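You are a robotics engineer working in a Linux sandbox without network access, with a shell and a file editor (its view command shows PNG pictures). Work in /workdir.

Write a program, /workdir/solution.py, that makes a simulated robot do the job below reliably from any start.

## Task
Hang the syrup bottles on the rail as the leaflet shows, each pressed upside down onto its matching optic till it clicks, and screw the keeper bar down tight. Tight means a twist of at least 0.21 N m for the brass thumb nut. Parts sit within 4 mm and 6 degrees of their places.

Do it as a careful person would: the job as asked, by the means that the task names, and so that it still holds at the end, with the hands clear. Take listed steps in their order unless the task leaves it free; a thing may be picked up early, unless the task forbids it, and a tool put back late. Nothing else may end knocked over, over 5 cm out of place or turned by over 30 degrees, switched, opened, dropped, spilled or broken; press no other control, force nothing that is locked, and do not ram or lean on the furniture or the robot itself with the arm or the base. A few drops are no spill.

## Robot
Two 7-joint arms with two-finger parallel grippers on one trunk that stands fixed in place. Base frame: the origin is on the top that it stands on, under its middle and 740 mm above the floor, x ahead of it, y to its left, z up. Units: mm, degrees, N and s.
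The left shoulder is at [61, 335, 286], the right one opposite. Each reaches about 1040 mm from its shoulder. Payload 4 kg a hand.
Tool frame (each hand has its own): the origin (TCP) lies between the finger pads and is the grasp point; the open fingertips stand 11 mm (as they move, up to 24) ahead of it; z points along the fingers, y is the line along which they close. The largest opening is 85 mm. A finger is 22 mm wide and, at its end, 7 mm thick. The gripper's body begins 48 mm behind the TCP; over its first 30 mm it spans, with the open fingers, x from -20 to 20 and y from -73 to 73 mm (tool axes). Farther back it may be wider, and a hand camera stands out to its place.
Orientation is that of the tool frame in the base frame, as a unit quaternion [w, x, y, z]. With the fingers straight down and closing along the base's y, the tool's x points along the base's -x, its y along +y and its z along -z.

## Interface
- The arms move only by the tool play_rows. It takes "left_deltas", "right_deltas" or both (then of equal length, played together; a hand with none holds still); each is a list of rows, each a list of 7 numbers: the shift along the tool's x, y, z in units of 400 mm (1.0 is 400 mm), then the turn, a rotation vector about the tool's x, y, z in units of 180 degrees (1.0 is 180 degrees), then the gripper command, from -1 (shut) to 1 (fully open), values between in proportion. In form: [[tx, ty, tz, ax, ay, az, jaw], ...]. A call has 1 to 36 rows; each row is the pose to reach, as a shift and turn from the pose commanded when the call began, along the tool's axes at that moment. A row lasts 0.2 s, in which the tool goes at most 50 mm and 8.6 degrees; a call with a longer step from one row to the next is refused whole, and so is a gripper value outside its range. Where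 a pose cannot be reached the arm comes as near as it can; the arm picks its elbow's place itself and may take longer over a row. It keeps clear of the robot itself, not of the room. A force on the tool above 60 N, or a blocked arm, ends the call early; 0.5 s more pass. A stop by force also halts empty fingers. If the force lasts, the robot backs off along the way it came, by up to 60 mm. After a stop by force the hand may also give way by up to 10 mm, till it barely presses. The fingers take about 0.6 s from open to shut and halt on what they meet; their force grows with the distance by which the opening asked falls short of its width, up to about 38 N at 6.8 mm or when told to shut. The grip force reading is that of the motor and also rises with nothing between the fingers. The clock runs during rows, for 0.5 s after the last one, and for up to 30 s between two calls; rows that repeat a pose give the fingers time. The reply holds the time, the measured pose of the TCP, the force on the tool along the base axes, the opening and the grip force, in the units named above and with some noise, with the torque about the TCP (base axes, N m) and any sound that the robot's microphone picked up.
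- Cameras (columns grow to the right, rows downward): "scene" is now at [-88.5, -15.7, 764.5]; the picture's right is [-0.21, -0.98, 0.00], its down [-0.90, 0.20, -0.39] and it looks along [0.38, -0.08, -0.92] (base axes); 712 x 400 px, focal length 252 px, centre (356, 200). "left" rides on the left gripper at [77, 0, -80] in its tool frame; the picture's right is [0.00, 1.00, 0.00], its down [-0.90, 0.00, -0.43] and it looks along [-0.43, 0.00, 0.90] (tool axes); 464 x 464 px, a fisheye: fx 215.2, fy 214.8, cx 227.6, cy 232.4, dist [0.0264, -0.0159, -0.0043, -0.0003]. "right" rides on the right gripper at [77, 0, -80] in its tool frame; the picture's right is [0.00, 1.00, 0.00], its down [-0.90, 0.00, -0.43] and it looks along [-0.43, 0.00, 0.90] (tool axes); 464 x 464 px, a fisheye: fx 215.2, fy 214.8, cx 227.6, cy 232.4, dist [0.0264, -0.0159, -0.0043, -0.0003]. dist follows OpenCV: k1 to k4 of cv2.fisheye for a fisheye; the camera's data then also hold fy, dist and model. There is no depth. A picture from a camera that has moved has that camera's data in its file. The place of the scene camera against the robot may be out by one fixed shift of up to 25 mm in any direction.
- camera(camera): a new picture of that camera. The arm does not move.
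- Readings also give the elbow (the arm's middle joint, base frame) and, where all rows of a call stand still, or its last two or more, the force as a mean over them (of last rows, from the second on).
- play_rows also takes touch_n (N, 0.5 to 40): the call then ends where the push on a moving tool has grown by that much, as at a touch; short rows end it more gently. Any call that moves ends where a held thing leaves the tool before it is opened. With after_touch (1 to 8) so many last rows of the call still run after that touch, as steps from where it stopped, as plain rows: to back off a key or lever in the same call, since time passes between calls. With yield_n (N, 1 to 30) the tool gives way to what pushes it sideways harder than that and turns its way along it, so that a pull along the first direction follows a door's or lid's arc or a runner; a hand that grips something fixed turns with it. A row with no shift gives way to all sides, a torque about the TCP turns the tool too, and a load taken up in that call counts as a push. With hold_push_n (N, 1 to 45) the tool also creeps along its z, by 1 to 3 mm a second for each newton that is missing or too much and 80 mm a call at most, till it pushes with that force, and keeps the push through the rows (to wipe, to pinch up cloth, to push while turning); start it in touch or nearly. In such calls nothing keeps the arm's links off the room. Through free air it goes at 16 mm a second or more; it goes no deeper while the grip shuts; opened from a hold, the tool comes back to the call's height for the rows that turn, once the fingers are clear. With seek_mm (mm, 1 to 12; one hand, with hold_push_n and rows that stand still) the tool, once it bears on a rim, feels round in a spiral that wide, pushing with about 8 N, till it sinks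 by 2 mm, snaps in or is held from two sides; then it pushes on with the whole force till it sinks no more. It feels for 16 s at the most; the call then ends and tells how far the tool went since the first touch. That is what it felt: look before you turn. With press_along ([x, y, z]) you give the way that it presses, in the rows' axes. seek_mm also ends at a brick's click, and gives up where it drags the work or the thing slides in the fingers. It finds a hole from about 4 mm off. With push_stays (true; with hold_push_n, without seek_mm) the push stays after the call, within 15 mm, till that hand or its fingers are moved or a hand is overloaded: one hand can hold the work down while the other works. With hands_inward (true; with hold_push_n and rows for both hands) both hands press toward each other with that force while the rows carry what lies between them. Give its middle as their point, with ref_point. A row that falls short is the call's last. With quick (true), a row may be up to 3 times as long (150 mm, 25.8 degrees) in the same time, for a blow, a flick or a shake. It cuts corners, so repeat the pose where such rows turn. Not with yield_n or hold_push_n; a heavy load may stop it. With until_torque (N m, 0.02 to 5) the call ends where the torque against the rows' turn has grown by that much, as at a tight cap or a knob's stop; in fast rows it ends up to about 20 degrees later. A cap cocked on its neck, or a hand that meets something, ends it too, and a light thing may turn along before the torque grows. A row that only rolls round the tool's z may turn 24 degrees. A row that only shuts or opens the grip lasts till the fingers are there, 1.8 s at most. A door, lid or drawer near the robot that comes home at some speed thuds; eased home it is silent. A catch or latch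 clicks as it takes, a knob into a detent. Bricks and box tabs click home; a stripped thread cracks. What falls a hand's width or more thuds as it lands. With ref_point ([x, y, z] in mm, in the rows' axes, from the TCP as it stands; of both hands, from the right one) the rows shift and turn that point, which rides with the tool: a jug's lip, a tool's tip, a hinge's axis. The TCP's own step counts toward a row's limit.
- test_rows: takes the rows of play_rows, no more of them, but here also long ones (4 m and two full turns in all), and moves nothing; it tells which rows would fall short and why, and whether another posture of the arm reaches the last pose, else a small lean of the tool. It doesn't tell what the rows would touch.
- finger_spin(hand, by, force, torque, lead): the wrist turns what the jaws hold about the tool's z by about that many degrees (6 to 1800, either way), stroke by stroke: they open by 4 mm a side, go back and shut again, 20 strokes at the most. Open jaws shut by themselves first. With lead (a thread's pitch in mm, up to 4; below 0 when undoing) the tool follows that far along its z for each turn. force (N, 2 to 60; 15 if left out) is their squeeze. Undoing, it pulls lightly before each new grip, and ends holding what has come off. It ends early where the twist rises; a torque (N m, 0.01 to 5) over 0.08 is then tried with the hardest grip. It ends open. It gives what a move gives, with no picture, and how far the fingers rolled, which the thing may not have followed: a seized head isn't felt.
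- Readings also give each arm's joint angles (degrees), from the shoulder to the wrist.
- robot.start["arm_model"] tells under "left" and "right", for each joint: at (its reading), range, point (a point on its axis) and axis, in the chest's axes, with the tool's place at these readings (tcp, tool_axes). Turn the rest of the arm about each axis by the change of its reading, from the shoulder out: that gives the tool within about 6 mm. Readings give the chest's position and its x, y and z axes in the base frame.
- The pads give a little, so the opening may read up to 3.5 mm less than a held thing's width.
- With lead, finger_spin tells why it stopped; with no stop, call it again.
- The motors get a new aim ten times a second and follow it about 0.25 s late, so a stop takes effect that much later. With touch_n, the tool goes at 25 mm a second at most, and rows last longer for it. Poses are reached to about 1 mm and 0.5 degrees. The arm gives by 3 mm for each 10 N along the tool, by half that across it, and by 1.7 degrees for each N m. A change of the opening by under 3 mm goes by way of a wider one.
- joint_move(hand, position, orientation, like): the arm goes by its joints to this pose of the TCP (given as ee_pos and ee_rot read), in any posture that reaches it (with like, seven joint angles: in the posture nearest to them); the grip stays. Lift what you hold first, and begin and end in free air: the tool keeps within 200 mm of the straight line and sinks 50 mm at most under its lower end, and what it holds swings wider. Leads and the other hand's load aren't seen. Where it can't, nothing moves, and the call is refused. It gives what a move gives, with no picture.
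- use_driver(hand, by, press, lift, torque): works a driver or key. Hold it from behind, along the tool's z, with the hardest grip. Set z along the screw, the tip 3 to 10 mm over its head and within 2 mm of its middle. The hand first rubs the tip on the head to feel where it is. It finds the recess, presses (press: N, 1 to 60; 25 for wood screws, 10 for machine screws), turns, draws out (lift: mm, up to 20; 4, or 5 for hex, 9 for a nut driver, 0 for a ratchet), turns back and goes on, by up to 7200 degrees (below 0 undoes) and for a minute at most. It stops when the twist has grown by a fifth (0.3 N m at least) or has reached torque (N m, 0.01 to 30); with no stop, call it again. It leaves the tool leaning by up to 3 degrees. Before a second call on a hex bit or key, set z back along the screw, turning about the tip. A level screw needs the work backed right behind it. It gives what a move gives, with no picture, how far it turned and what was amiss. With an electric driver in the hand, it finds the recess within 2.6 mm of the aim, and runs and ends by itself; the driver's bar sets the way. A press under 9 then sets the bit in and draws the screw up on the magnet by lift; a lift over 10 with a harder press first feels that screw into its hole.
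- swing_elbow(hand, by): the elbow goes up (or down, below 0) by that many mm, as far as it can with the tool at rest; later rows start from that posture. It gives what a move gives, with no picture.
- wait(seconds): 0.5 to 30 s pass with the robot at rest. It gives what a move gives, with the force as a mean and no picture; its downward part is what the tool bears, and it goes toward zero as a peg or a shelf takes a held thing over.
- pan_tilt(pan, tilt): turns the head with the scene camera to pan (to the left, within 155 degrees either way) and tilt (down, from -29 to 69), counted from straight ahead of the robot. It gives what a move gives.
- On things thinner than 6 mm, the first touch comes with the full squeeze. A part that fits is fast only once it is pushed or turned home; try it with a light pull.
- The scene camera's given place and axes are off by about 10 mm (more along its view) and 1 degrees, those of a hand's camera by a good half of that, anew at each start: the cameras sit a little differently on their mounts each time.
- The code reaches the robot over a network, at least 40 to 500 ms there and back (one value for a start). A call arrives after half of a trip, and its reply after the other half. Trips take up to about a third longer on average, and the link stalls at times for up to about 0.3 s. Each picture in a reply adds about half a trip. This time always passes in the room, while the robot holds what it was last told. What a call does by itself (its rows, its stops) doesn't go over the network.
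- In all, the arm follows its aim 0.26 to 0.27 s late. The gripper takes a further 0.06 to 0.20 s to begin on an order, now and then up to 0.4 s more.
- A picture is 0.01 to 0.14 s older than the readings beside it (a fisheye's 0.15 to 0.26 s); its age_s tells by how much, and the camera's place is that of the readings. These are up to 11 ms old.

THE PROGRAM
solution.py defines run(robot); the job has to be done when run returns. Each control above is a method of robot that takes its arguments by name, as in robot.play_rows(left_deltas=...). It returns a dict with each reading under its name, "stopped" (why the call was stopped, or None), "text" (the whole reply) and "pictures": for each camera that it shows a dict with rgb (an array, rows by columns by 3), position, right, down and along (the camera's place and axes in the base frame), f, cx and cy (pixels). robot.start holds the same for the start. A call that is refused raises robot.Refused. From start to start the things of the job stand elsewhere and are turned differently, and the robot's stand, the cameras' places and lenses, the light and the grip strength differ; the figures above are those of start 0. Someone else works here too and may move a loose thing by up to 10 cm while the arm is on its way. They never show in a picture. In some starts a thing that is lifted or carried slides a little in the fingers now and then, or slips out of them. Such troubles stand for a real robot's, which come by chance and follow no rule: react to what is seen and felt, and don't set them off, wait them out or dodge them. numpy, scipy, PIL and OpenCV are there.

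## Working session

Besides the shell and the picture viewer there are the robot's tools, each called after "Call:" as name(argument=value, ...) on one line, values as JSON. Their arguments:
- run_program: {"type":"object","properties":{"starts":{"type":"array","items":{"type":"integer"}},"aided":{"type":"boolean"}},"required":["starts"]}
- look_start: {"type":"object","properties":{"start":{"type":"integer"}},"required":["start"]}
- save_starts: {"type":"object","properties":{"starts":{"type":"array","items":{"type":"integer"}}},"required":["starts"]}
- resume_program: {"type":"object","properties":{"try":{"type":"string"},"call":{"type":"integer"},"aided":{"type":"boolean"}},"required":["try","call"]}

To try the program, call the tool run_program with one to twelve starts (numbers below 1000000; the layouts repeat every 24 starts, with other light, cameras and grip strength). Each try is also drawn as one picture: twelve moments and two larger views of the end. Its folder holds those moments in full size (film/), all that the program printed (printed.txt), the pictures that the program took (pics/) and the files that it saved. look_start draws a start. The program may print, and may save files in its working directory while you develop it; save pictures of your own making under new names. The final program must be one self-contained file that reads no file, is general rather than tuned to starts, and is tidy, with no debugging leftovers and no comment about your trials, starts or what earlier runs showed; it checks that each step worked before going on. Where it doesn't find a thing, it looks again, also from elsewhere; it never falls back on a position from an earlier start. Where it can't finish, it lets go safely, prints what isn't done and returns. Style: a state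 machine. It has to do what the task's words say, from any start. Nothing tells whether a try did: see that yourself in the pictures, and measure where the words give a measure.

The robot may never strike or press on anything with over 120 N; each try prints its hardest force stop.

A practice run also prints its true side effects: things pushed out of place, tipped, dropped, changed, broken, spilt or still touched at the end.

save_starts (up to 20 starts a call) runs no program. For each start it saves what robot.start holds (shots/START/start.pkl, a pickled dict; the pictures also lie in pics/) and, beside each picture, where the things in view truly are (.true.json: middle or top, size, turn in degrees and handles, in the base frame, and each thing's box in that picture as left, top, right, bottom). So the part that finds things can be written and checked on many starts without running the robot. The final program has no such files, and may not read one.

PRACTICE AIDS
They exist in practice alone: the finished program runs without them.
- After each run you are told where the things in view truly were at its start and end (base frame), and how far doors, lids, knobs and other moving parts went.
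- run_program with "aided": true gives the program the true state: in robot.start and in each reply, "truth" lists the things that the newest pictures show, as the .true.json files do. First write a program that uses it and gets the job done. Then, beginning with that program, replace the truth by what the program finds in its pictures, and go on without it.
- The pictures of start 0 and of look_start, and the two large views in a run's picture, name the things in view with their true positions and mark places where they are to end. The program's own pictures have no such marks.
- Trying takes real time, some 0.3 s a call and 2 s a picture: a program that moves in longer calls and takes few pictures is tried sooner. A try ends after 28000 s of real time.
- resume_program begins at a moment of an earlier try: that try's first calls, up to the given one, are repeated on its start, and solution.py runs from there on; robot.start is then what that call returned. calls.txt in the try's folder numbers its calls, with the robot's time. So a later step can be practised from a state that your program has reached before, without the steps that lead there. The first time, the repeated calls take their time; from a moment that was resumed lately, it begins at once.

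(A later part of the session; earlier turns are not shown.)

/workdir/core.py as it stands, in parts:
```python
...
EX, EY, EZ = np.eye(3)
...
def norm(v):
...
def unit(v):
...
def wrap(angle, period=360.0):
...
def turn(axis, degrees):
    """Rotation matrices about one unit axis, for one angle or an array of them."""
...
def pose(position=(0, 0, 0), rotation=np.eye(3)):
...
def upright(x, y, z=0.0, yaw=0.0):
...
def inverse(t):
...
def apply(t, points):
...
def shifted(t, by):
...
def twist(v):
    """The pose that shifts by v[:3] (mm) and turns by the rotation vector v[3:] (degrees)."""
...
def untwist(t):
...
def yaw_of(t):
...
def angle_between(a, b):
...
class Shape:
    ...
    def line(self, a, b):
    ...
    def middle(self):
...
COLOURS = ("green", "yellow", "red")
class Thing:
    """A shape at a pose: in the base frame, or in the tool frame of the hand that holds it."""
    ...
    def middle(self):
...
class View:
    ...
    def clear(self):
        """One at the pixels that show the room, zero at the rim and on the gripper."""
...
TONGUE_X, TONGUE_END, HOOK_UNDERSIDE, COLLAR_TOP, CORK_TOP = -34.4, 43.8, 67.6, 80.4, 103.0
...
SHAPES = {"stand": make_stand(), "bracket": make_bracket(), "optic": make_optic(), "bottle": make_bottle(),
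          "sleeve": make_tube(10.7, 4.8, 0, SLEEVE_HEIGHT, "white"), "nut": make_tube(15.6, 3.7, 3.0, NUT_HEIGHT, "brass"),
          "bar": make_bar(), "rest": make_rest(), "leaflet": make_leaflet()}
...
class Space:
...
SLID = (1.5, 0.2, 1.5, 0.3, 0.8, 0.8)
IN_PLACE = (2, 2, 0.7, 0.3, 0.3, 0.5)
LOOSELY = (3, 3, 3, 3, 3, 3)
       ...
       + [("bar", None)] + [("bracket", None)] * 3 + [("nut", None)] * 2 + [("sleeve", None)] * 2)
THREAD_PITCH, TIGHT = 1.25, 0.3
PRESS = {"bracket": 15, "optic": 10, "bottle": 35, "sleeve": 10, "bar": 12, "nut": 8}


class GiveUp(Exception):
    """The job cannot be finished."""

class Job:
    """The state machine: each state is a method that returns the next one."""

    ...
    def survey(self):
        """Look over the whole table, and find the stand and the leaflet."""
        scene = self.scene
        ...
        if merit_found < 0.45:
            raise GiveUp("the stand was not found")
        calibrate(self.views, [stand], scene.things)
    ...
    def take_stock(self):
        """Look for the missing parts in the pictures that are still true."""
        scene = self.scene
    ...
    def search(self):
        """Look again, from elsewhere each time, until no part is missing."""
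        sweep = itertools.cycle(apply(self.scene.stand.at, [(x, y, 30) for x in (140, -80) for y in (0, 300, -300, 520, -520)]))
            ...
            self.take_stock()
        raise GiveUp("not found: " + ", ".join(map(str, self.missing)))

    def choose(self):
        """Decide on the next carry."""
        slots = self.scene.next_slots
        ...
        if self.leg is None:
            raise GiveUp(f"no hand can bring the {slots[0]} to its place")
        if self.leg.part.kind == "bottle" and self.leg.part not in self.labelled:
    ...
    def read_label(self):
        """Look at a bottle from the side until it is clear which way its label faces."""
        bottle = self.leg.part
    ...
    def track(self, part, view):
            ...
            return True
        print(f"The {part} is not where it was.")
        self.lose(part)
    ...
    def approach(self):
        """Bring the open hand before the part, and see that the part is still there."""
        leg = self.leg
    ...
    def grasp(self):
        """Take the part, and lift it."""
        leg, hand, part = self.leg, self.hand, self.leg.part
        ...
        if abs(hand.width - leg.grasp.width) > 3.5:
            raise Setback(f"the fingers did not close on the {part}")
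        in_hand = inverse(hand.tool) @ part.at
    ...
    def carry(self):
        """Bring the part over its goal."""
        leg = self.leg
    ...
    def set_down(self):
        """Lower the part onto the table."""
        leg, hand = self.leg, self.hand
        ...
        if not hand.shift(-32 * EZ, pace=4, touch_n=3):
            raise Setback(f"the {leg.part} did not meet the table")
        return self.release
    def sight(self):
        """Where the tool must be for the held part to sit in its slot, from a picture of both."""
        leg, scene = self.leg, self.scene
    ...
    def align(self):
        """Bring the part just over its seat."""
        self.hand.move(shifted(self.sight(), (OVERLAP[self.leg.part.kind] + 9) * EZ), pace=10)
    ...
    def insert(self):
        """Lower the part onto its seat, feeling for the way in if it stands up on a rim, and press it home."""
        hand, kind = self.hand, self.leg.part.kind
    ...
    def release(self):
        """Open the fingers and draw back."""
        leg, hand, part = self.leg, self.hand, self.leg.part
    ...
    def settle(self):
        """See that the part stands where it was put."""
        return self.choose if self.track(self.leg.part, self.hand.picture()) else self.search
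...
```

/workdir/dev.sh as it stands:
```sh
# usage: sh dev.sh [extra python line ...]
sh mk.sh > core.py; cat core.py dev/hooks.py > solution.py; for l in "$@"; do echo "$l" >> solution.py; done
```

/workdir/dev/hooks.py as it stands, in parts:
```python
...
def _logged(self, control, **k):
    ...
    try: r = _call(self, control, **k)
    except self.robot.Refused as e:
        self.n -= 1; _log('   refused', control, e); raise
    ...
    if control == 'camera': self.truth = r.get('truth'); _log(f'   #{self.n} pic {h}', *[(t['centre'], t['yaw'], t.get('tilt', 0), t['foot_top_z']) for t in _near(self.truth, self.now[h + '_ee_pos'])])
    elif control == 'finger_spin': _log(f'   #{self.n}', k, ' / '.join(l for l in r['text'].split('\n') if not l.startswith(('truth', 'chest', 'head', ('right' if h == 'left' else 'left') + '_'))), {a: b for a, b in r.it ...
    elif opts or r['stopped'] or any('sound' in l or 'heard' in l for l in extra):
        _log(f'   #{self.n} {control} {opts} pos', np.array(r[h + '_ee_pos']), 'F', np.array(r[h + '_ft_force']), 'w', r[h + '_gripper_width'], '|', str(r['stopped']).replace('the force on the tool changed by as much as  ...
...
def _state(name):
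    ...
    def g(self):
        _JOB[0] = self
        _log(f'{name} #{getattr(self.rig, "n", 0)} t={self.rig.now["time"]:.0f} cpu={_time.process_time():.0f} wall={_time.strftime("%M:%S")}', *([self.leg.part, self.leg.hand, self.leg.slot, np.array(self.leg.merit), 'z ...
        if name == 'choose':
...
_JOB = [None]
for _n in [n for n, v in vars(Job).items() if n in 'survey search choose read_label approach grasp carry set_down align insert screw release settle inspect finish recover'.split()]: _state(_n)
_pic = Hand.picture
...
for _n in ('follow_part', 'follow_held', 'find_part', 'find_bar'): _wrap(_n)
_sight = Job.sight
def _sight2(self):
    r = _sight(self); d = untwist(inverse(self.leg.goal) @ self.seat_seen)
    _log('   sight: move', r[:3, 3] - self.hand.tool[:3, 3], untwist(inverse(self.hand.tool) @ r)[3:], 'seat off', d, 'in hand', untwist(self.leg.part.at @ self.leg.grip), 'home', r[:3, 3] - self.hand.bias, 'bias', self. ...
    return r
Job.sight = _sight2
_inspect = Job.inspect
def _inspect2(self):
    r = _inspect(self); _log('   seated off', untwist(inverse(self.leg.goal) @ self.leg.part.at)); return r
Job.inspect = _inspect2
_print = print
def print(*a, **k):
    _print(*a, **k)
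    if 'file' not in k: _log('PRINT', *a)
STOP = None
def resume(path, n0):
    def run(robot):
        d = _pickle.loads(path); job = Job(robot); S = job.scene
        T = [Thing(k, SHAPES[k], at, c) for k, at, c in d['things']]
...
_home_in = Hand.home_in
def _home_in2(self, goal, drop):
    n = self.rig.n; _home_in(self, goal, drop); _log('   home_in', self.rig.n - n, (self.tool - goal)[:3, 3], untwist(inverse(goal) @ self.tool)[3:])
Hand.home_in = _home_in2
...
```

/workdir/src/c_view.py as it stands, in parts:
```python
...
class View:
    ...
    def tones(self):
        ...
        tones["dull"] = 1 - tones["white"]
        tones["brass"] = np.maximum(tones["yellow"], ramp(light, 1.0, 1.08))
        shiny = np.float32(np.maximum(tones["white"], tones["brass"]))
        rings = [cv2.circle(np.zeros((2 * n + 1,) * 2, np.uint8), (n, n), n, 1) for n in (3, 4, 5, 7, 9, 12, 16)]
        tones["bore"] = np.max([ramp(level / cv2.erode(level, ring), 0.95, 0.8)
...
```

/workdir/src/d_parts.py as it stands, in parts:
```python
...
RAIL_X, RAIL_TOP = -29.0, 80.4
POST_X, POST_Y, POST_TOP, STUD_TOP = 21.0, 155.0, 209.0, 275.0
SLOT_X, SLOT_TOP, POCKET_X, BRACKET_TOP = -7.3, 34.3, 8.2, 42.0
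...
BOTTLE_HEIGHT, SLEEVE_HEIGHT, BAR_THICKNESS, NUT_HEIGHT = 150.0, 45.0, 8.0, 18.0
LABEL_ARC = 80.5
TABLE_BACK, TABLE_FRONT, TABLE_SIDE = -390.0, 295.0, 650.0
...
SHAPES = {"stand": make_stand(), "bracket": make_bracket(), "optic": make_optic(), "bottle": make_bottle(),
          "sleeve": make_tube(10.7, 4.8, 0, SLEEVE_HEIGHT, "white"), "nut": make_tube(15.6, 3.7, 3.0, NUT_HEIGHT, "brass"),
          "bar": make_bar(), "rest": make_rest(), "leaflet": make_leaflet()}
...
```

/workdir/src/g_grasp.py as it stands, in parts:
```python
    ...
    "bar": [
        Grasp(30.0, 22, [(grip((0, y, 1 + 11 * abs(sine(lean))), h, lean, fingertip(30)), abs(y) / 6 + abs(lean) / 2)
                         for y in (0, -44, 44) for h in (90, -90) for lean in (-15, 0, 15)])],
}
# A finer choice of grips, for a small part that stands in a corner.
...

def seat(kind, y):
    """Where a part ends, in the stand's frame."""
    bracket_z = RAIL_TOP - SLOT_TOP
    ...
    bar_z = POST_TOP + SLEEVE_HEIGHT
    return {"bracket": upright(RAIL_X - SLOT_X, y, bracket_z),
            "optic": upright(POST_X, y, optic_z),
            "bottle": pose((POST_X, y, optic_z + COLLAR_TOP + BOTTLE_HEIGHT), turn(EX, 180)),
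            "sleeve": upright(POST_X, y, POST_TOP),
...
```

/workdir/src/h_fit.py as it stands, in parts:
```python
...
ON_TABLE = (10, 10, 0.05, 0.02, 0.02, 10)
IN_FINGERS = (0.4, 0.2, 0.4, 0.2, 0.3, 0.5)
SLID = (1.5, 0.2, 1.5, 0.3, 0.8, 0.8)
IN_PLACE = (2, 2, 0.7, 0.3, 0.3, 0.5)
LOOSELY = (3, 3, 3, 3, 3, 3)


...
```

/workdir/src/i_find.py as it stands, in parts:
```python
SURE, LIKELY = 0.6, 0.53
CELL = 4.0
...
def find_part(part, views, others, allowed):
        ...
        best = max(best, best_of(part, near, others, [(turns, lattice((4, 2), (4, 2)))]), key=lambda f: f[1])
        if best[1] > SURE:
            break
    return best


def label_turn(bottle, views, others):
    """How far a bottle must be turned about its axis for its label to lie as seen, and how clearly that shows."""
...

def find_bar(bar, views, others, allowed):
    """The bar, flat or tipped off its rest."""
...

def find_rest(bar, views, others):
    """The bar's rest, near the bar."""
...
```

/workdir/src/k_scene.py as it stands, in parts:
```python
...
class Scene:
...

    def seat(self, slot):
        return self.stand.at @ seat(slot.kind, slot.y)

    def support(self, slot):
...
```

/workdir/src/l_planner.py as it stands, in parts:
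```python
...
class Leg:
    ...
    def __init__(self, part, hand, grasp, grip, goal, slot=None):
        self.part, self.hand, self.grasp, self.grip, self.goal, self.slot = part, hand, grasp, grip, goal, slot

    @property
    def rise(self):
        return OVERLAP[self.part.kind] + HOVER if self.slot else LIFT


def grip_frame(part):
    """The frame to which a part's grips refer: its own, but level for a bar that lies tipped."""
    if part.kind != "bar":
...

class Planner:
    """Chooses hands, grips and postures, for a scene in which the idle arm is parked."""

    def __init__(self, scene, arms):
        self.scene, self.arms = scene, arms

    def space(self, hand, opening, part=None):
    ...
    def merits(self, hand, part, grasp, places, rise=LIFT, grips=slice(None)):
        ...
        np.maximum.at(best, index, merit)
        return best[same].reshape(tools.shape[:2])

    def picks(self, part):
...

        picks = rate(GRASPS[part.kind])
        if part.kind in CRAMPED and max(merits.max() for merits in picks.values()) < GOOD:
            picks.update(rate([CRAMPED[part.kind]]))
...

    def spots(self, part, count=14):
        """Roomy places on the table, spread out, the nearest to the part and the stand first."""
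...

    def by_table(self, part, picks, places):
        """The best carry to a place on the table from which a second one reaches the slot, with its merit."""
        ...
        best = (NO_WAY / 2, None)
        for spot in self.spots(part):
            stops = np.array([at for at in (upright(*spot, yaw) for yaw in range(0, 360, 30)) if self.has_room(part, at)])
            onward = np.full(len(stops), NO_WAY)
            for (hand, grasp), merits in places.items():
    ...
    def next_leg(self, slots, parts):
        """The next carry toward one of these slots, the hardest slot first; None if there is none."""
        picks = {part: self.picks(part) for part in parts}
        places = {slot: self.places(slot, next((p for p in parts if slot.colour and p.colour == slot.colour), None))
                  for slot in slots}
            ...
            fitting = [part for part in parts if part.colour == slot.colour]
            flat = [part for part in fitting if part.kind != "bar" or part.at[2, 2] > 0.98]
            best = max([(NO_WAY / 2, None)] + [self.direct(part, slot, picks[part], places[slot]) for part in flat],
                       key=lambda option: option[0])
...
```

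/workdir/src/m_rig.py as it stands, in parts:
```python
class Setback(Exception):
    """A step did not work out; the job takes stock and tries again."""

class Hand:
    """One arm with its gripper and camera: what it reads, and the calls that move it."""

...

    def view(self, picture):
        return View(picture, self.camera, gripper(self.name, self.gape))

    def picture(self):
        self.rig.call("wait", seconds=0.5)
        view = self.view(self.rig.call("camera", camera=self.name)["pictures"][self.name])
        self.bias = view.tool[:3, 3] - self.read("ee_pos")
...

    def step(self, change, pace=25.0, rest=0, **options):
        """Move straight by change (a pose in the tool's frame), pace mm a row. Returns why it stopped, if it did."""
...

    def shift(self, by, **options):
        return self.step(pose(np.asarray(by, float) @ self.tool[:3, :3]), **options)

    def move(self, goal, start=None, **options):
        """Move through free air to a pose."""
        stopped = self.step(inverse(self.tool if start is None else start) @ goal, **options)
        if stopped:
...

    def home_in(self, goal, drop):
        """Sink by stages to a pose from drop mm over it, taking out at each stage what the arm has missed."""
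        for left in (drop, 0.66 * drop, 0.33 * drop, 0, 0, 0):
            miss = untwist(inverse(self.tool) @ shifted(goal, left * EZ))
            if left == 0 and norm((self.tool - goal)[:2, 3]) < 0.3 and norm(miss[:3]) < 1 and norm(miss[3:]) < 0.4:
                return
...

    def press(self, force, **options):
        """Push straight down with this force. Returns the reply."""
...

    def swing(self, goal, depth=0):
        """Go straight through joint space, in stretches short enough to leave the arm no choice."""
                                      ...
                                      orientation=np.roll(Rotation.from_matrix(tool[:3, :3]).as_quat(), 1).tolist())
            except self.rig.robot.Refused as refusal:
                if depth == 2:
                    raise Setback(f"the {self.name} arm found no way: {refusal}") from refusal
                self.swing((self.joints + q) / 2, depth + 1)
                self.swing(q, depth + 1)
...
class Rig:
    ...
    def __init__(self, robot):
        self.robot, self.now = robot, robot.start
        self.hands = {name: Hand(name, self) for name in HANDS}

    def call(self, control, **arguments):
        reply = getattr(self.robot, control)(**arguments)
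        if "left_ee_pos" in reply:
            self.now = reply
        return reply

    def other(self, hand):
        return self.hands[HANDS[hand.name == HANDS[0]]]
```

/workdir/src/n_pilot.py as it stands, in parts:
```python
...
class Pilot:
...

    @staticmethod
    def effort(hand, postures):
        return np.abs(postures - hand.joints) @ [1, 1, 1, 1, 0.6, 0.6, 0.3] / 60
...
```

```bash
cd /workdir && grep -h "'by'" runs/017_start50/log.txt runs/018*/log.txt | cut -c1-1100 | sed -n '1p;3p'; grep -n "left the tool" runs/019_start55/log.txt | cut -c1-400; grep -n "" runs/019_start55/calls.txt | tail -14 | cut -c1-200
```

```text
96:   #135 joint_move {} pos [396.8  26.5 231.6] F [-1.4 -0.6  2.4] w 0.0 | stopped (left hand): the held thing left the tool; the commanded pose is now the measured one | heard: thud
97:PRINT Setback: the left arm was stopped: stopped (left hand): the held thing left the tool; the commanded pose is now the measured one.
122:122 251.8 s camera
123:123 260.0 s joint_move
124:124 262.3 s joint_move
125:125 264.5 s joint_move
126:126 266.0 s play_rows
127:127 269.7 s joint_move
128:128 273.3 s joint_move
129:129 274.5 s wait
130:130 274.7 s camera
131:131 275.9 s play_rows
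132:132 278.3 s play_rows
133:133 279.9 s play_rows
134:134 281.0 s play_rows
135:135 285.2 s joint_move
```

```bash
cd /workdir && python - <<'E'
import re
def sub(f,a,b,cnt=1):
    s=open(f).read(); assert a in s,(f,a); open(f,'w').write(s.replace(a,b,cnt))
# tones
sub('src/c_view.py','''        tones["brass"] = np.maximum(tones["yellow"], ramp(light, 1.0, 1.08))
        shiny = np.float32(np.maximum(tones["white"], tones["brass"]))
''','''        tones["steel"] = np.maximum(tones["white"], tones["grey"] * ramp(light, 0.6, 0.8))
        tones["brass"] = np.maximum(tones["yellow"], ramp(light, 1.0, 1.08))
        shiny = np.float32(np.maximum(tones["steel"], tones["brass"]))
''')
sub('src/d_parts.py','SLEEVE_HEIGHT, "white")','SLEEVE_HEIGHT, "steel")')
sub('src/d_parts.py','POST_X, POST_Y, POST_TOP, STUD_TOP = 21.0,','POST_X, POST_Y, POST_TOP, STUD_TOP = 20.7,')
# label
s=open('src/i_find.py').read()
a=s.index('def label_turn'); b=s.index('def find_bar')
s=s[:a]+'''# How the hues of a bottle's glass differ from those of its label.
TINTS = {"green": (-0.23, -0.25), "yellow": (0.14, -0.55), "red": (0.42, -0.03)}


def turn_to_label(bottle, views, others):
    """The bottle, turned about its axis so that its label lies as seen, and how clearly that shows."""
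    angles, heights, tint = np.arange(0, 360, 2), np.arange(30, 73, 6), np.array(TINTS[bottle.colour])
    normals = turn(EZ, angles) @ EX
    points = apply(bottle.at, (24.4 * normals[:, None] + heights[:, None] * EZ).reshape(-1, 3))
    outward = np.repeat(normals @ bottle.at[:3, :3].T, len(heights), 0)
    evidence = np.zeros(len(angles))
    for view in views:
        toward = unit(view.eye[:3, 3] - points)
        facing = np.sum(toward * outward, 1)
        weight = ramp(facing / norm(np.cross(toward, bottle.at[:3, 2])), 0.3, 0.7) * facing * view.scale(points) ** 2
        weight *= view.in_sight(points, view.blockers(bottle, others))
        paper = view.camera.table_hue * np.array([-0.45, 0.5]) - [0.02, 0]
        depth = (sample(np.dstack(view.hues), view.project(points)) - paper) @ tint / (tint @ tint)
        evidence += (weight * np.clip(1 - 2.2 * depth, -1, 1)).reshape(len(angles), -1).mean(1)
    fits = (np.abs(wrap(angles[:, None] - angles)) <= LABEL_ARC) @ evidence
    best = angles[fits.argmax()]
    return bottle.moved(bottle.at @ upright(0, 0, 0, best)), fits.max() - fits[np.abs(wrap(angles - best)) >= 10].max()


'''+s[b:]
open('src/i_find.py','w').write(s)
sub('src/i_find.py','''        if best[1] > SURE:
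            break
    return best
''','''        if best[1] > SURE:
            break
    return (turn_to_label(best[0], views, others)[0], best[1]) if best[0] and part.kind == "bottle" else best
''')
sub('src/i_find.py','SURE, LIKELY = 0.6, 0.53','SURE, LIKELY, PRESENT = 0.6, 0.53, 0.45')
# seats and grips
sub('src/g_grasp.py','''fingertip(30)), abs(y) / 6 + abs(lean) / 2)
                         for y in (0, -44, 44) for h in (90, -90) for lean in (-15, 0, 15)])],
}''','''fingertip(30)), 6 * (y == 0) + abs(lean) / 2)
                         for h in (90, -90) for y in (0, 44 * sine(h)) for lean in (-15, 0, 15)])],
}
# The open hand astride the middle of a bar that leans on its rest.
ASTRIDE = Grasp(30.0, 22, [(grip((0, 0, 1 + 11 * abs(sine(lean))), h, lean, fingertip(30)), abs(lean) / 2)
                           for h in (90, -90) for lean in steps(30, 15)], seats=False)''')
sub('src/g_grasp.py','''    return {"bracket": upright(RAIL_X - SLOT_X, y, bracket_z),
            "optic": upright(POST_X, y, optic_z),
            "bottle": pose((POST_X, y, optic_z + COLLAR_TOP + BOTTLE_HEIGHT), turn(EX, 180)),''','''    sagging = pose(SAG_CENTRE, turn(EY, SAG)) @ pose(np.negative(SAG_CENTRE))
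    return {"bracket": upright(RAIL_X - SLOT_X, y, bracket_z),
            "optic": (sagging if hung else np.eye(4)) @ upright(OPTIC_X, y, optic_z),
            "bottle": sagging @ pose((OPTIC_X, y, optic_z + COLLAR_TOP + BOTTLE_HEIGHT), turn(EX, 180)),''')
sub('src/g_grasp.py','''def seat(kind, y):
    """Where a part ends, in the stand's frame."""''','''def seat(kind, y, hung=False):
    """Where a part is put, in the stand's frame, or where it hangs once it is let go."""''')
sub('src/d_parts.py','LABEL_ARC = 80.5','OPTIC_X, SAG, SAG_CENTRE = 21.0, 3.0, (13.0, 0.0, 72.0)\nLABEL_ARC = 80.5')
sub('src/k_scene.py','''    def seat(self, slot):
        return self.stand.at @ seat(slot.kind, slot.y)
''','''    def seat(self, slot, hung=False):
        return self.stand.at @ seat(slot.kind, slot.y, hung)
''')
E
grep -n "seat(" src/*.py
```

```text
src/g_grasp.py:67:def seat(kind, y, hung=False):
src/k_scene.py:46:    def seat(self, slot, hung=False):
src/k_scene.py:47:        return self.stand.at @ seat(slot.kind, slot.y, hung)
src/l_planner.py:61:        return np.array([self.scene.seat(slot) @ upright(0, 0, 0, yaw) for yaw in SYMMETRIES.get(slot.kind, [0])])
src/p_job.py:183:        home = scene.stand.at @ seat(support.kind, leg.slot.y) if support is not scene.stand else support.at
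```

```bash
cd /workdir && python - <<'E'
def sub(f,a,b,cnt=1):
    s=open(f).read(); assert a in s,(f,a); open(f,'w').write(s.replace(a,b,cnt))
def between(f,a,b,new):
    s=open(f).read(); i=s.index(a); j=s.index(b,i) if b else len(s); open(f,'w').write(s[:i]+new+s[j:])
# rig
sub('src/m_rig.py','''class Hand:
''','''class Refusal(Setback):
    """The robot refused a call, and nothing moved."""


class Hand:
''')
sub('src/m_rig.py','''    @property
    def force(self):
        return self.read("mean force" if f"{self.name}_mean force" in self.rig.now else "ft_force")

''','')
sub('src/m_rig.py','''    def view(self, picture):
''','''    def grips(self, width):
        return self.opening == 0 and abs(self.width - width) <= 3.5

    def view(self, picture):
''')
between('src/m_rig.py','    def step(self','    def shift(','''    def play(self, ways, **options):
        """Play rows of shifts (mm) and turns (degrees) along the tool's axes. Returns why it stopped, if it did."""
        rows = [[*(way / np.repeat([400, 180], 3)).tolist(), self.opening / 42.5 - 1] for way in ways]
        return self.rig.call("play_rows", **{f"{self.name}_deltas": rows}, **options)["stopped"]

    def step(self, change, pace=25.0, rest=0, **options):
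        """Move straight by change (a pose in the tool's frame), pace mm a row."""
        way = untwist(change)
        count = int(np.clip(max(norm(way[:3]) / pace, norm(way[3:]) / min(7.0, pace / 2)) + 1, 1, 36 - rest))
        return self.play(np.r_[np.arange(1, count + 1) / count, np.ones(rest)][:, None] * way, **options)

''')
sub('src/m_rig.py','''    def move(self, goal, start=None, **options):
        """Move through free air to a pose."""
        stopped = self.step(inverse(self.tool if start is None else start) @ goal, **options)''','''    def move(self, goal, **options):
        """Move through free air to a pose."""
        stopped = self.step(inverse(self.tool) @ goal, **options)''')
sub('src/m_rig.py','''norm(miss[3:]) < 0.4:''','''norm(miss[3:]) < askew:''')
sub('src/m_rig.py','def home_in(self, goal, drop):','def home_in(self, goal, drop, askew):')
sub('src/m_rig.py','for left in (drop, 0.66 * drop, 0.33 * drop, 0, 0, 0):','for left in (drop, 0.66 * drop, 0.33 * drop, 0, 0, 0, 0):')
between('src/m_rig.py','    def press(self','    def swing(','''    def press(self, force, down, path=np.zeros((8, 3)), **options):
        """Push along down with this force, while the tool goes through the shifts of path (base axes)."""
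        axes = self.tool[:3, :3]
        return self.play(np.hstack([path @ axes, 0 * path]), hold_push_n=force, press_along=(down @ axes).tolist(), **options)

    def spin(self, way):
        """Turn what the fingers hold on its thread, on (1) or off (-1). Returns why it stopped, if it did."""
        reply = self.rig.call("finger_spin", hand=self.name, by=1800 * way, lead=THREAD_PITCH * way, torque=TIGHT - (way - 1) / 10)
        self.opening = 0 if self.read("finger_force") > 5 else self.width
        return reply["stopped"]

''')
sub('src/m_rig.py','''            except self.rig.robot.Refused as refusal:
                if depth == 2:
                    raise Setback(f"the {self.name} arm found no way: {refusal}") from refusal
''','''            except Refusal:
                if depth == 2:
                    raise
''')
sub('src/m_rig.py','''        self.robot, self.now = robot, robot.start
''','''        self.robot, self.now, self.sounds = robot, robot.start, ""
''')
sub('src/m_rig.py','''        reply = getattr(self.robot, control)(**arguments)
''','''        try:
            reply = getattr(self.robot, control)(**arguments)
        except self.robot.Refused as refusal:
            raise Refusal(f"{control} was refused: {refusal}") from refusal
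        self.sounds += "".join(line for line in reply["text"].splitlines() if line.startswith("heard"))
''')
sub('src/m_rig.py','class Setback(Exception):','THREAD_PITCH, TIGHT = 1.25, 0.3\n\n\nclass Setback(Exception):')
# planner
sub('src/l_planner.py','''        self.part, self.hand, self.grasp, self.grip, self.goal, self.slot = part, hand, grasp, grip, goal, slot
''','''        self.part, self.hand, self.grasp, self.grip, self.goal, self.slot = part, hand, grasp, grip, goal, slot
        self.misses = 0
''')
sub('src/l_planner.py','''class Planner:
''','''def is_tipped(part):
    return part.kind == "bar" and part.at[2, 2] < 0.97


class Planner:
''')
sub('src/l_planner.py','''        self.scene, self.arms = scene, arms
''','''        self.scene, self.arms, self.failures = scene, arms, []
''')
sub('src/l_planner.py','''        return best[same].reshape(tools.shape[:2])
''','''        merits = best[same].reshape(tools.shape[:2])
        for failed in (tool for name, tool in self.failures if name == hand):
            alike = np.einsum("...ij,ij", tools[..., :3, :3], failed[:3, :3]) > 2.85
            merits -= 10 * (alike & (norm(tools[..., :3, 3] - failed[:3, 3]) < 25))
        return merits
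''')
sub('src/l_planner.py','''        picks = rate(GRASPS[part.kind])
''','''        picks = rate([ASTRIDE] if is_tipped(part) else GRASPS[part.kind])
''')
between('src/l_planner.py','    def spots(self','    def by_table(','''    def spots(self, part, near, count=14):
        """Roomy places on the table, spread out, the nearest to a point and to the stand first."""
        points = GROUND[::5, ::5].reshape(-1, 3)
        points = points[on_table(self.scene.stand, points, 90) & (points[:, 0] > 120)]
        others = [t for t in without(self.scene.things, part) if not t.hand]
        room = np.minimum(clearance(others, points + 10 * EZ), 110)
        worth = room - (norm(points - near) + norm(points - self.scene.stand.middle)) / 20
        chosen = []
        for point in points[room > 55][np.argsort(-worth[room > 55])]:
            if len(chosen) < count and all(norm(point - other) > 70 for other in chosen):
                chosen.append(point)
        return chosen

    def has_room(self, part, at):
        balls = np.array(LOAD_BALLS[part.kind], float)
        centres = apply(at, balls[:, :3])
        others = [t for t in without(self.scene.things, part) if not t.hand]
        return (clearance(others, centres) - balls[:, 3]).min() > 25 and on_table(self.scene.stand, centres, 60).all()

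    def stops(self, part, spot):
        """The poses in which a part has room to stand at this spot."""
        poses = [upright(*spot, yaw) for yaw in range(0, 360, 30)]
        return np.array([at for at in poses if self.has_room(part, at)]).reshape(-1, 4, 4)

    def put_aside(self, leg, near):
        """A carry that puts the held part down on the table; None if there is none."""
        stops = np.vstack([np.zeros((0, 4, 4))] + [self.stops(leg.part, spot) for spot in self.spots(leg.part, near)])
        index, merit, _ = self.strokes(leg.hand, leg.part, leg.grasp.opening, stops @ leg.grip, LIFT, placing=True)
        if not len(index):
            return None
        best = index[(np.minimum(merit, 22) - norm(stops[index, :3, 3] - near) / 100).argmax()]
        return Leg(leg.part, leg.hand, leg.grasp, leg.grip, stops[best])

    def nudge(self, bar):
        """The best way to bring a hand astride a tipped bar; None if there is none."""
        (hand, grasp), merits = max(self.picks(bar).items(), key=lambda pick: (pick[1] - ASTRIDE.costs).max())
        return Leg(bar, hand, grasp, grasp.grips[(merits - grasp.costs).argmax()], bar.at) if merits.max() > NO_WAY else None

''')
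sub('src/l_planner.py','''        for spot in self.spots(part):
            stops = np.array([at for at in (upright(*spot, yaw) for yaw in range(0, 360, 30)) if self.has_room(part, at)])
''','''        for spot in self.spots(part, part.middle):
            stops = self.stops(part, spot)
''')
sub('src/l_planner.py','''        picks = {part: self.picks(part) for part in parts}
''','''        if is_tipped(parts[0]):
            return self.nudge(parts[0])
        picks = {part: self.picks(part) for part in parts}
''')
sub('src/l_planner.py','''            flat = [part for part in fitting if part.kind != "bar" or part.at[2, 2] > 0.98]
''','')
sub('src/l_planner.py','for part in flat]','for part in fitting]')
# pilot
sub('src/n_pilot.py','''    @staticmethod
    def effort(''','''    def withdraw(self, hand):
        """Draw an empty hand back, or else up, if that leads into the clear."""
        space, share = self.space(hand), np.linspace(0.3, 1, 4)[:, None]
        ways = (-BACK * hand.tool[:3, 2], BACK * EZ)
        gaps = [space.hand_gap(shifted(np.tile(hand.tool, (4, 1, 1)), share * way), cap=10.0).min() for way in ways]
        if max(gaps) >= min(0, space.hand_gap(hand.tool[None])[0]):
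            hand.shift(ways[int(gaps[1] > gaps[0] + 2)], pace=10, touch_n=8)

    @staticmethod
    def effort(''')
E
cat > src/p_job.py <<'E'
SURVEY = [("right", (310, -290, 335), 180), ("right", (290, -620, 335), 180), ("right", (210, -570, 340), 90),
          ("left", (310, -70, 335), 180), ("left", (290, 210, 335), 180), ("left", (200, 90, 340), -90)]
KIT = ([(kind, colour) for kind in ("bottle", "optic") for colour in COLOURS]
       + [("bar", None)] + [("bracket", None)] * 3 + [("nut", None)] * 2 + [("sleeve", None)] * 2)
PRESS = {"bracket": 15, "optic": 10, "bottle": 15, "sleeve": 10, "bar": 8, "nut": 8}
# Where a part meets the part that bears it, in its own frame.
MATES = {"optic": (TONGUE_X, 0, HOOK_UNDERSIDE), "bottle": (0, 0, BOTTLE_HEIGHT - 20)}
THREAD_LENGTH = 7.5
MOST_SETBACKS = 24


class GiveUp(Exception):
    """The job cannot be finished."""


class Job:
    """The state machine: each state is a method that returns the next one."""

    def __init__(self, robot):
        self.rig, self.scene = Rig(robot), Scene()
        self.planner = Planner(self.scene, {name: hand.arm for name, hand in self.rig.hands.items()})
        self.pilot = Pilot(self.rig, self.scene, self.planner)
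        self.missing = [Thing(kind, SHAPES[kind], None, colour) for kind, colour in KIT]
        self.views, self.labelled = [], []
        self.leg = self.hand = self.home = None
        self.setbacks, self.ending = 0, False

    def run(self):
        state = self.survey
        while state:
            try:
                state = state()
            except (Setback, GiveUp) as trouble:
                print(f"Trouble: {trouble}.")
                self.setbacks += 1
                self.ending |= isinstance(trouble, GiveUp) or self.setbacks > MOST_SETBACKS
                state = self.recover if self.setbacks <= MOST_SETBACKS + 6 else self.report

    # Finding things

    def survey(self):
        """Look over the whole table, and find the stand and the leaflet."""
        scene = self.scene
        self.views = [hand.view(self.rig.robot.start["pictures"][name]) for name, hand in self.rig.hands.items()]
        for view in self.views:
            rough_calibration(view)
        for aside in ((0, 0, 0), (50, -60, 20), (-30, 70, 20)):
            for name, position, heading in SURVEY:
                self.views.append(self.pilot.look_from(self.pilot.engage(name), grip(np.add(position, aside), heading, 0, 0)))
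            stand, merit_found = find_stand(self.views, scene.things)
            if merit_found > PRESENT:
                break
        else:
            raise GiveUp("the stand was not found")
        calibrate(self.views, [stand], scene.things)
        scene.set_stand(stand, read_labels(stand, self.views))
        leaflet, merit_found = find_leaflet(self.views, scene.things)
        if merit_found > PRESENT:
            scene.fixtures.append(leaflet)
        self.take_stock()
        calibrate(self.views, [stand] + [part for part in scene.parts if part.kind != "bar"], scene.things)
        self.pilot.unseen = []
        return self.search

    def take_stock(self):
        """Look for the missing parts in the pictures that are still true."""
        scene = self.scene
        for part in list(self.missing):
            found, merit_found = find(part, self.views, scene.things, scene.free_ground)
            if merit_found > LIKELY:
                self.missing.remove(part)
                scene.parts.append(found)
                if part.kind == "bar" and all(t.kind != "rest" for t in scene.fixtures):
                    rest, merit_found = find_rest(found, self.views, scene.things)
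                    scene.fixtures += [rest] * (merit_found > 0.35)

    def novelty(self, point, views):
        """Rates directions from a point by how far they lie from those of these views."""
        seen = unit(np.array([view.eye[:3, 3] for view in views] + [point - EZ]) - point)
        return lambda ways: angle_between(ways[:, None], seen).min(1).clip(0, 45)

    def search(self):
        """Look again, from elsewhere each time, until no part is missing."""
        sweep = itertools.cycle(apply(self.scene.stand.at, [(x, y, 30) for x in (140, -80) for y in (0, 300, -300, 520, -520)]))
        for number in range(16):
            if not self.missing:
                return self.choose
            last = self.missing[0]
            point = np.r_[last.middle[:2], 30] if last.at is not None and number < 3 else next(sweep)
            self.views.append(self.pilot.look_at(point, 280, (0, 20), self.novelty(point, self.views)))
            self.take_stock()
        raise GiveUp("not found: " + ", ".join(map(str, self.missing)))

    def track(self, part, view):
        """Correct a loose part's pose by a new picture. Returns whether it is still where it was."""
        others = without(self.scene.things, part)
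        found, merit_found = follow_part(part, view, others)
        if merit_found < SURE:
            around = self.scene.free_ground & (norm((GROUND - part.middle)[..., :2]) < 140)
            other, merit_other = find(part, [view], others, around)
            if merit_other > max(LIKELY, merit_found + 0.05) and norm(other.middle - found.middle) > 4:
                merit_found = 0.0
        if merit_found > PRESENT:
            part.at = found.at
            return True
        print(f"The {part} is not where it was.")
        self.lose(part, [view])
        return False

    def lose(self, part, views):
        """Count a part as missing; only these pictures are still true."""
        self.scene.parts.remove(part)
        self.missing.append(part)
        self.views = views
        if views:
            self.take_stock()

    def read_label(self):
        """Look at a bottle from the side until it is clear which way its label faces."""
        bottle = self.leg.part
        point, views, facings = apply(bottle.at, (0, 0, 60)), [], []
        while len(views) < 5 and (len(facings) < 2 or angle_between(*facings[-2:]) > 5):
            edges, novelty = turn(EZ, [-LABEL_ARC, LABEL_ARC]) @ bottle.at[:3, 0], self.novelty(point, views)
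            views.append(self.pilot.look_at(point, 230, (-25, -10), lambda ways: 60 * (ways @ edges.T).max(1) + novelty(ways)))
            if not self.track(bottle, views[-1]):
                return self.search
            others = without(self.scene.things, bottle)
            turned, clarity = turn_to_label(bottle, views[-1:], others)
            if clarity > 0.4:
                fit({turned: ON_TABLE}, views[-1:], others)
                facings.append(turned.at[:3, 0])
            bottle.at = (turned if clarity > 0.4 else turn_to_label(bottle, views, others)[0]).at
        if facings:
            x, y, _ = np.sum(facings[-2:], axis=0)
            bottle.at = upright(*bottle.at[:3, 3], np.degrees(np.arctan2(y, x)))
        self.labelled.append(bottle)
        return self.choose

    # Taking a part up

    def choose(self):
        """Decide on the next carry."""
        slots = self.scene.next_slots
        if not slots:
            return self.finish
        self.leg = self.planner.next_leg(slots, [part for part in self.scene.loose if part.kind == slots[0].kind])
        if self.leg is None:
            raise GiveUp(f"no hand can bring the {slots[0]} to its place")
        if self.leg.part.kind == "bottle" and self.leg.slot and self.leg.part not in self.labelled:
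            return self.read_label
        return self.approach

    def approach(self):
        """Bring the open hand before the part, and see that the part is still there."""
        leg = self.leg
        hand = self.hand = self.pilot.engage(leg.hand)
        hand.open_to(leg.grasp.opening)
        planned = grip_frame(leg.part) @ leg.grip
        self.pilot.enter(hand, leg.part, leg.grasp.opening, planned[None], LIFT, placing=False)
        if not self.track(leg.part, hand.picture()):
            return self.search
        change = untwist(inverse(planned) @ grip_frame(leg.part) @ leg.grip)
        if norm(change[:3]) > 8 or norm(change[3:]) > 8 or is_tipped(leg.part) != (leg.grasp is ASTRIDE):
            return self.choose
        return self.reach

    def reach(self):
        """Bring the fingers round the part."""
        leg, hand = self.leg, self.hand
        tool = grip_frame(leg.part) @ leg.grip
        hand.move(tool @ pose(-0.7 * BACK * EZ))
        hand.step(inverse(hand.tool) @ tool, touch_n=5)
        self.views = []
        if norm(hand.tool[:3, 3] - tool[:3, 3]) > 4:
            raise Setback(f"the fingers met something on their way to the {leg.part}")
        return self.level if is_tipped(leg.part) else self.grasp

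    def level(self):
        """Push a bar that leans on its rest away from it, so that it comes to lie flat."""
        hand, bar = self.hand, self.leg.part
        downhill = unit(bar.at[:3, 2] * [1, 1, 0])
        hand.shift(26 * downhill, pace=3, touch_n=12)
        hand.shift(-10 * downhill, pace=4)
        bar.at = shifted(grip_frame(bar), 13 * downhill - grip_frame(bar)[2, 3] * EZ)
        return self.release

    def grasp(self):
        """Take the part, and lift it."""
        leg, hand, part = self.leg, self.hand, self.leg.part
        hand.open_to(0)
        if not hand.grips(leg.grasp.width):
            raise Setback(f"the fingers did not close on the {part}")
        offset = untwist(inverse(hand.tool) @ grip_frame(part) @ leg.grip)
        part.at, part.hand = twist(offset * [1, 0, 1, 0, 1, 0]) @ inverse(leg.grip), hand.name
        self.labelled = without(self.labelled, part)
        hand.move(shifted(hand.tool, LIFT * EZ))
        return self.carry

    def carry(self):
        """Bring the part over its goal."""
        leg = self.leg
        goals = self.planner.goals(leg.slot) if leg.slot else leg.goal[None]
        leg.goal = goals[self.pilot.enter(self.hand, leg.part, leg.grasp.opening, goals @ leg.grip, leg.rise, placing=True)]
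        return self.align if leg.slot else self.set_down

    # Putting it down

    def look_at_load(self):
        """Take a picture, and correct by it how the part sits in the fingers."""
        part, view = self.leg.part, self.hand.picture()
        if not self.hand.grips(self.leg.grasp.width):
            raise Setback(f"the fingers no longer hold the {part}")
        part.at = follow_held(part, view, without(self.scene.things, part))[0].at
        return view

    def set_down(self):
        """Lower the part onto the table."""
        leg, hand = self.leg, self.hand
        self.look_at_load()
        hand.move(shifted(leg.goal @ inverse(leg.part.at), 25 * EZ), pace=15)
        if not hand.shift(-40 * EZ, pace=4, touch_n=3) or not hand.grips(leg.grasp.width):
            raise Setback(f"the {leg.part} did not meet the table")
        standing = hand.tool @ leg.part.at
        if standing[2, 3] > 9:
            hand.move(shifted(hand.tool, LIFT * EZ), pace=15)
            raise Setback(f"the {leg.part} met something above the table")
        leg.part.at, leg.part.hand = upright(*standing[:2, 3], 0, yaw_of(standing)), None
        return self.release

    def sight(self):
        """Where the tool must be for the held part to sit in its slot, from a picture of both."""
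        leg, view, goal = self.leg, self.look_at_load(), self.leg.goal
        if leg.part.kind in MATES:
            support = self.scene.support(leg.slot)
            seen, mate = support.moved(support.at), apply(goal, MATES[leg.part.kind])
            fit({leg.part: IN_FINGERS, seen: IN_PLACE}, [view], without(self.scene.things, support))
            goal = shifted(goal, apply(seen.at @ inverse(support.at), mate) - mate)
        return goal @ inverse(leg.part.at)

    def align(self):
        """Bring the part just over its seat."""
        self.hand.move(shifted(self.sight(), (OVERLAP[self.leg.part.kind] + 9) * self.leg.up), pace=10)
        return self.insert

    def proud(self):
        """How far the tool stands above the place where its part is home."""
        return (self.hand.tool - self.home)[:3, 3] @ self.leg.up

    def insert(self):
        """Lower the part onto its seat, feeling for the way in if it stands up on a rim, and press it home."""
        leg, hand, kind, down = self.leg, self.hand, self.leg.part.kind, -self.leg.up
        self.home, allowed = self.sight(), 3 + THREAD_LENGTH * (kind == "nut")
        hand.home_in(shifted(self.home, -(OVERLAP[kind] + 2) * down), 4, 0.15 if kind == "bar" else 0.4)
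        self.rig.sounds = ""
        hand.shift((OVERLAP[kind] + 4) * down, pace=3, touch_n=4)
        hand.press(PRESS[kind], down, **({"seek_mm": 4} if self.proud() > allowed else {}))
        if kind == "bar" and self.proud() > allowed:
            hand.press(PRESS[kind], down, 2.5 * np.sin(np.linspace(0, 2 * np.pi, 30))[:, None] * leg.goal[:3, 0])
        if kind == "bottle" and not self.clicked():
            hand.press(35, down)
        if self.proud() > allowed or not hand.grips(leg.grasp.width) or kind == "bottle" and not self.clicked():
            hand.shift((self.proud() - OVERLAP[kind] - HOVER) * down, pace=5, touch_n=25)
            raise Setback(f"the {leg.part} did not go home")
        if kind == "nut":
            return self.screw
        leg.part.at, leg.part.hand = self.scene.seat(leg.slot, hung=True), None
        return self.release

    def clicked(self):
        return "snap" in self.rig.sounds or "click" in self.rig.sounds

    def screw(self):
        """Run the nut down its stud until it is tight on the bar."""
        leg, hand, stopped = self.leg, self.hand, None
        while not stopped and self.proud() > -4:
            stopped = hand.spin(1)
        if stopped and "torque asked" in stopped and self.proud() < 1.5:
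            leg.part.at, leg.part.hand = self.scene.seat(leg.slot), None
            return self.release
        for _ in range(5):
            if hand.spin(-1):
                break
        hand.shift((OVERLAP["nut"] + HOVER - self.proud()) * EZ, pace=5, touch_n=10)
        raise Setback(f"the nut did not run down tight ({stopped})")

    def release(self):
        """Open the fingers and draw back."""
        leg, hand = self.leg, self.hand
        leg.slot, slot = None, leg.slot
        if slot:
            slot.part = leg.part
        hand.open_to(leg.grasp.opening)
        hand.move(hand.tool @ pose(-BACK * EZ), pace=15)
        return self.inspect if slot else self.settle

    def settle(self):
        """See that the part stands where it was put."""
        return self.choose if self.track(self.leg.part, self.hand.picture()) else self.search

    def inspect(self):
        """See that the part sits in its slot, from a second place if the first one leaves a doubt."""
        part, views = self.leg.part, [self.hand.picture()]
        while seated_merit(part, views[-1], without(self.scene.things, part)) < PRESENT:
            if len(views) == 3:
                print(f"The {part} has not stayed in its place.")
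                next(slot for slot in self.scene.slots if slot.part is part).part = None
                self.lose(part, views)
                return self.search
            views.append(self.pilot.look_at(part.middle, 200, (-25, -10, 5), self.novelty(part.middle, views)))
        return self.choose

    # Setbacks, and the end

    def recover(self):
        """Go on from a setback: try again, put the part aside, or get the empty hand clear and look about."""
        leg, hand = self.leg, self.hand
        if leg and leg.part.hand:
            if hand.grips(leg.grasp.width):
                leg.misses += 1
                if leg.misses > 2 or self.ending or not leg.slot:
                    self.planner.failures.append((hand.name, leg.goal @ leg.grip))
                    self.leg = self.planner.put_aside(leg, hand.tool[:3, 3]) or leg
                return self.carry
            print(f"The {leg.part} has left the fingers.")
            leg.part.at, leg.part.hand = hand.tool @ leg.part.at, None
            self.lose(leg.part, [])
        elif leg:
            self.planner.failures.append((leg.hand, grip_frame(leg.part) @ leg.grip))
        if leg and hand and hand.name == leg.hand:
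            hand.open_to(max(hand.opening, leg.grasp.opening))
            self.pilot.withdraw(hand)
        self.leg = None
        return self.finish if self.ending else self.search if self.scene.stand else self.survey

    def finish(self):
        """Take both hands clear of the work."""
        self.leg, self.ending = None, True
        for hand in self.rig.hands.values():
            self.pilot.park(hand)
        return self.report

    def report(self):
        undone = [str(slot) for slot in self.scene.slots if slot.part is None] if self.scene.slots else ["everything"]
        print("Not done: " + ", ".join(undone) + "." if undone else "Done: the bottles hang, and both nuts are tight.")
E
python - <<'E'
def sub(f,a,b,cnt=1):
    s=open(f).read(); assert a in s,(f,a); open(f,'w').write(s.replace(a,b,cnt))
sub('src/l_planner.py','''    @property
    def rise(self):''','''    @property
    def up(self):
        """The way along which the part comes off its goal."""
        return self.goal[:3, 2] * np.sign(self.goal[2, 2]) if self.slot else EZ

    @property
    def rise(self):''')
sub('src/i_find.py','''def find_rest(''','''def find(part, views, others, allowed):
    return (find_bar if part.kind == "bar" else find_part)(part.moved(np.eye(4)), views, others, allowed)


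def find_rest(''')
s=open('src/i_find.py').read()
s+='''

def seated_merit(part, view, others):
    """How well a picture bears out that a part sits in its place."""
    return best_of(part, [view], others, [([part.at], lattice((3, 1.5), (3, 1.5)))], IN_PLACE)[1]
'''
open('src/i_find.py','w').write(s)
sub('src/h_fit.py','LOOSELY = (3, 3, 3, 3, 3, 3)\n','')
sub('src/h_fit.py','IN_FINGERS = (0.4, 0.2, 0.4, 0.2, 0.3, 0.5)\nSLID = (1.5, 0.2, 1.5, 0.3, 0.8, 0.8)','IN_FINGERS = (0.4, 0.02, 0.4, 0.01, 0.3, 0.01)\nSLID = (1.5, 0.02, 1.5, 0.01, 0.8, 0.01)')
E
```

```text
(no output)
```

```bash
cd /workdir && python - <<'E'
def sub(f,a,b,cnt=1):
    s=open(f).read(); assert a in s,(f,a); open(f,'w').write(s.replace(a,b,cnt))
def between(f,a,b,new):
    s=open(f).read(); i=s.index(a); j=s.index(b,i) if b else len(s); open(f,'w').write(s[:i]+new+s[j:])
between('src/m_rig.py','    def spin(self','    def swing(','''    def spin(self, way, torque, most):
        """Turn a nut on (way 1) or off (-1) until that stops, by most degrees. Returns the degrees, and why it stopped."""
        rolled, stopped = 0.0, None
        while not stopped and rolled < most:
            reply = self.rig.call("finger_spin", hand=self.name, by=way * float(np.clip(most - rolled, 90, 1800)),
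                                  lead=way * THREAD_PITCH, torque=torque)
            rolled, stopped = rolled + max(abs(reply.get("fingers rolled", 0)), 30), reply["stopped"]
        self.opening = 0 if self.read("finger_force") > 5 else self.width
        return rolled, stopped or ""

''')
sub('src/m_rig.py','THREAD_PITCH, TIGHT = 1.25, 0.3\n\n\n','')
sub('src/d_parts.py','LABEL_ARC = 80.5','THREAD_PITCH, THREAD_LENGTH = 1.25, 7.5\nLABEL_ARC = 80.5')
sub('src/p_job.py','THREAD_LENGTH = 7.5\n','TIGHT = 0.3\n')
between('src/p_job.py','        leg, hand, stopped = self.leg, self.hand, None','        hand.shift((OVERLAP["nut"]','''        leg, hand, whole = self.leg, self.hand, 360 * THREAD_LENGTH / THREAD_PITCH
        rolled, stopped = hand.spin(1, TIGHT, 1.3 * whole)
        if "torque asked" in stopped and rolled > 0.7 * whole and self.proud() < 2.5:
            leg.part.at, leg.part.hand = self.scene.seat(leg.slot), None
            return self.release
        hand.spin(-1, 2 * TIGHT, 1.5 * whole)
''')
sub('src/p_job.py','''f"the nut did not run down tight ({stopped})"''','''f"the nut did not run down tight in {rolled:.0f} degrees"''')
between('src/p_job.py','        if leg.part.kind in MATES:','    def align(','''        held = leg.part.moved(leg.part.at)
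        if held.kind in MATES:
            support = self.scene.support(leg.slot)
            seen, mate = support.moved(support.at), apply(goal, MATES[held.kind])
            fit({held: AS_SEEN, seen: IN_PLACE}, [view], without(self.scene.things, leg.part, support))
            goal = shifted(goal, apply(seen.at @ inverse(support.at), mate) - mate)
        return goal @ inverse(held.at)

''')
sub('src/h_fit.py','IN_PLACE =','AS_SEEN = (0.4, 0.4, 0.4, 0.01, 0.3, 0.01)\nIN_PLACE =')
# hooks
h='dev/hooks.py'
sub(h,"    except self.robot.Refused as e:","    except Refusal as e:")
sub(h,"np.array(self.leg.merit)","np.array(getattr(self.leg, 'merit', 0))")
sub(h,"'survey search choose read_label approach grasp carry set_down align insert screw release settle inspect finish recover'","'survey search choose read_label approach reach level grasp carry set_down align insert screw release settle inspect finish recover'")
between(h,"_sight = Job.sight","_print = print","""_sight = Job.sight
def _sight2(self):
    r = _sight(self)
    _log('   sight: move', r[:3, 3] - self.hand.tool[:3, 3], 'seat off', (r @ self.leg.part.at - self.leg.goal)[:3, 3], 'in hand', untwist(self.leg.part.at @ self.leg.grip), 'home', r[:3, 3] - self.hand.bias)
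    return r
Job.sight = _sight2
_sm = seated_merit
def seated_merit(*a):
    r = _sm(*a); _log(f'   seated {r:.2f}'); return r
_ttl = turn_to_label
def turn_to_label(*a):
    r = _ttl(*a); _log(f'   label {r[0]} {yaw_of(r[0].at) - 90:.1f} {r[1]:.2f}'); return r
_ins = Job.insert
def _ins2(self):
    try: return _ins(self)
    finally: self.home is None or _log('   proud %.1f' % self.proud(), 'off', (self.hand.tool - self.home)[:2, 3], 'tool', untwist(inverse(self.home) @ self.hand.tool)[:3])
Job.insert = _ins2
""")
sub(h,"def _home_in2(self, goal, drop):\n    n = self.rig.n; _home_in(self, goal, drop)","def _home_in2(self, goal, *a):\n    n = self.rig.n; _home_in(self, goal, *a)")
sub(h,"""elif control == 'finger_spin': _log(f'   #{self.n}', k, ' / '.join(l for l in r['text'].split('\\n') if not l.startswith(('truth', 'chest', 'head', ('right' if h == 'left' else 'left') + '_'))), {a: b for a, b in r.items() if not a.startswith(('left_', 'right_', 'text', 'truth', 'pictures', 'chest', 'head'))})""",
 """elif control == 'finger_spin': _log(f'   #{self.n} spin', k['by'], np.array(r[h + '_ee_pos']), 'w', r[h + '_gripper_width'], r[h + '_finger_force'], {a: b for a, b in r.items() if not a.startswith(('left_', 'right_', 'text', 'truth', 'pictures', 'chest', 'head'))})""")
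E
sh dev.sh && python -c "import solution" && python -m pyflakes core.py 2>&1 | head; export OMP_NUM_THREADS=1 OPENBLAS_NUM_THREADS=1; cat dev/fake.py | head -80
```

```text
python3.13: No module named pyflakes
from core import *
import pickle
class Fake:
    class Refused(Exception): pass
    def __init__(s,n):
        s.start=pickle.load(open(f'/workdir/shots/{n}/start.pkl','rb')); s.now=dict(s.start); s.arms={h:Arm(h,s.start) for h in HANDS}; s.calls=0
    def set(s,h,q):
        t=s.arms[h].forward(q)[0][0]; s.now=dict(s.now); s.calls+=1
        s.now[h+'_joint angles']=list(q); s.now[h+'_ee_pos']=list(t[:3,3]); s.now[h+'_ee_rot']=list(np.roll(Rotation.from_matrix(t[:3,:3]).as_quat(),1)); s.now['stopped']=None
        return s.now
    def joint_move(s,hand,position,orientation,like): return s.set(hand,np.array(like))
    def wait(s,seconds): return s.now
    def camera(s,camera): return s.start
```

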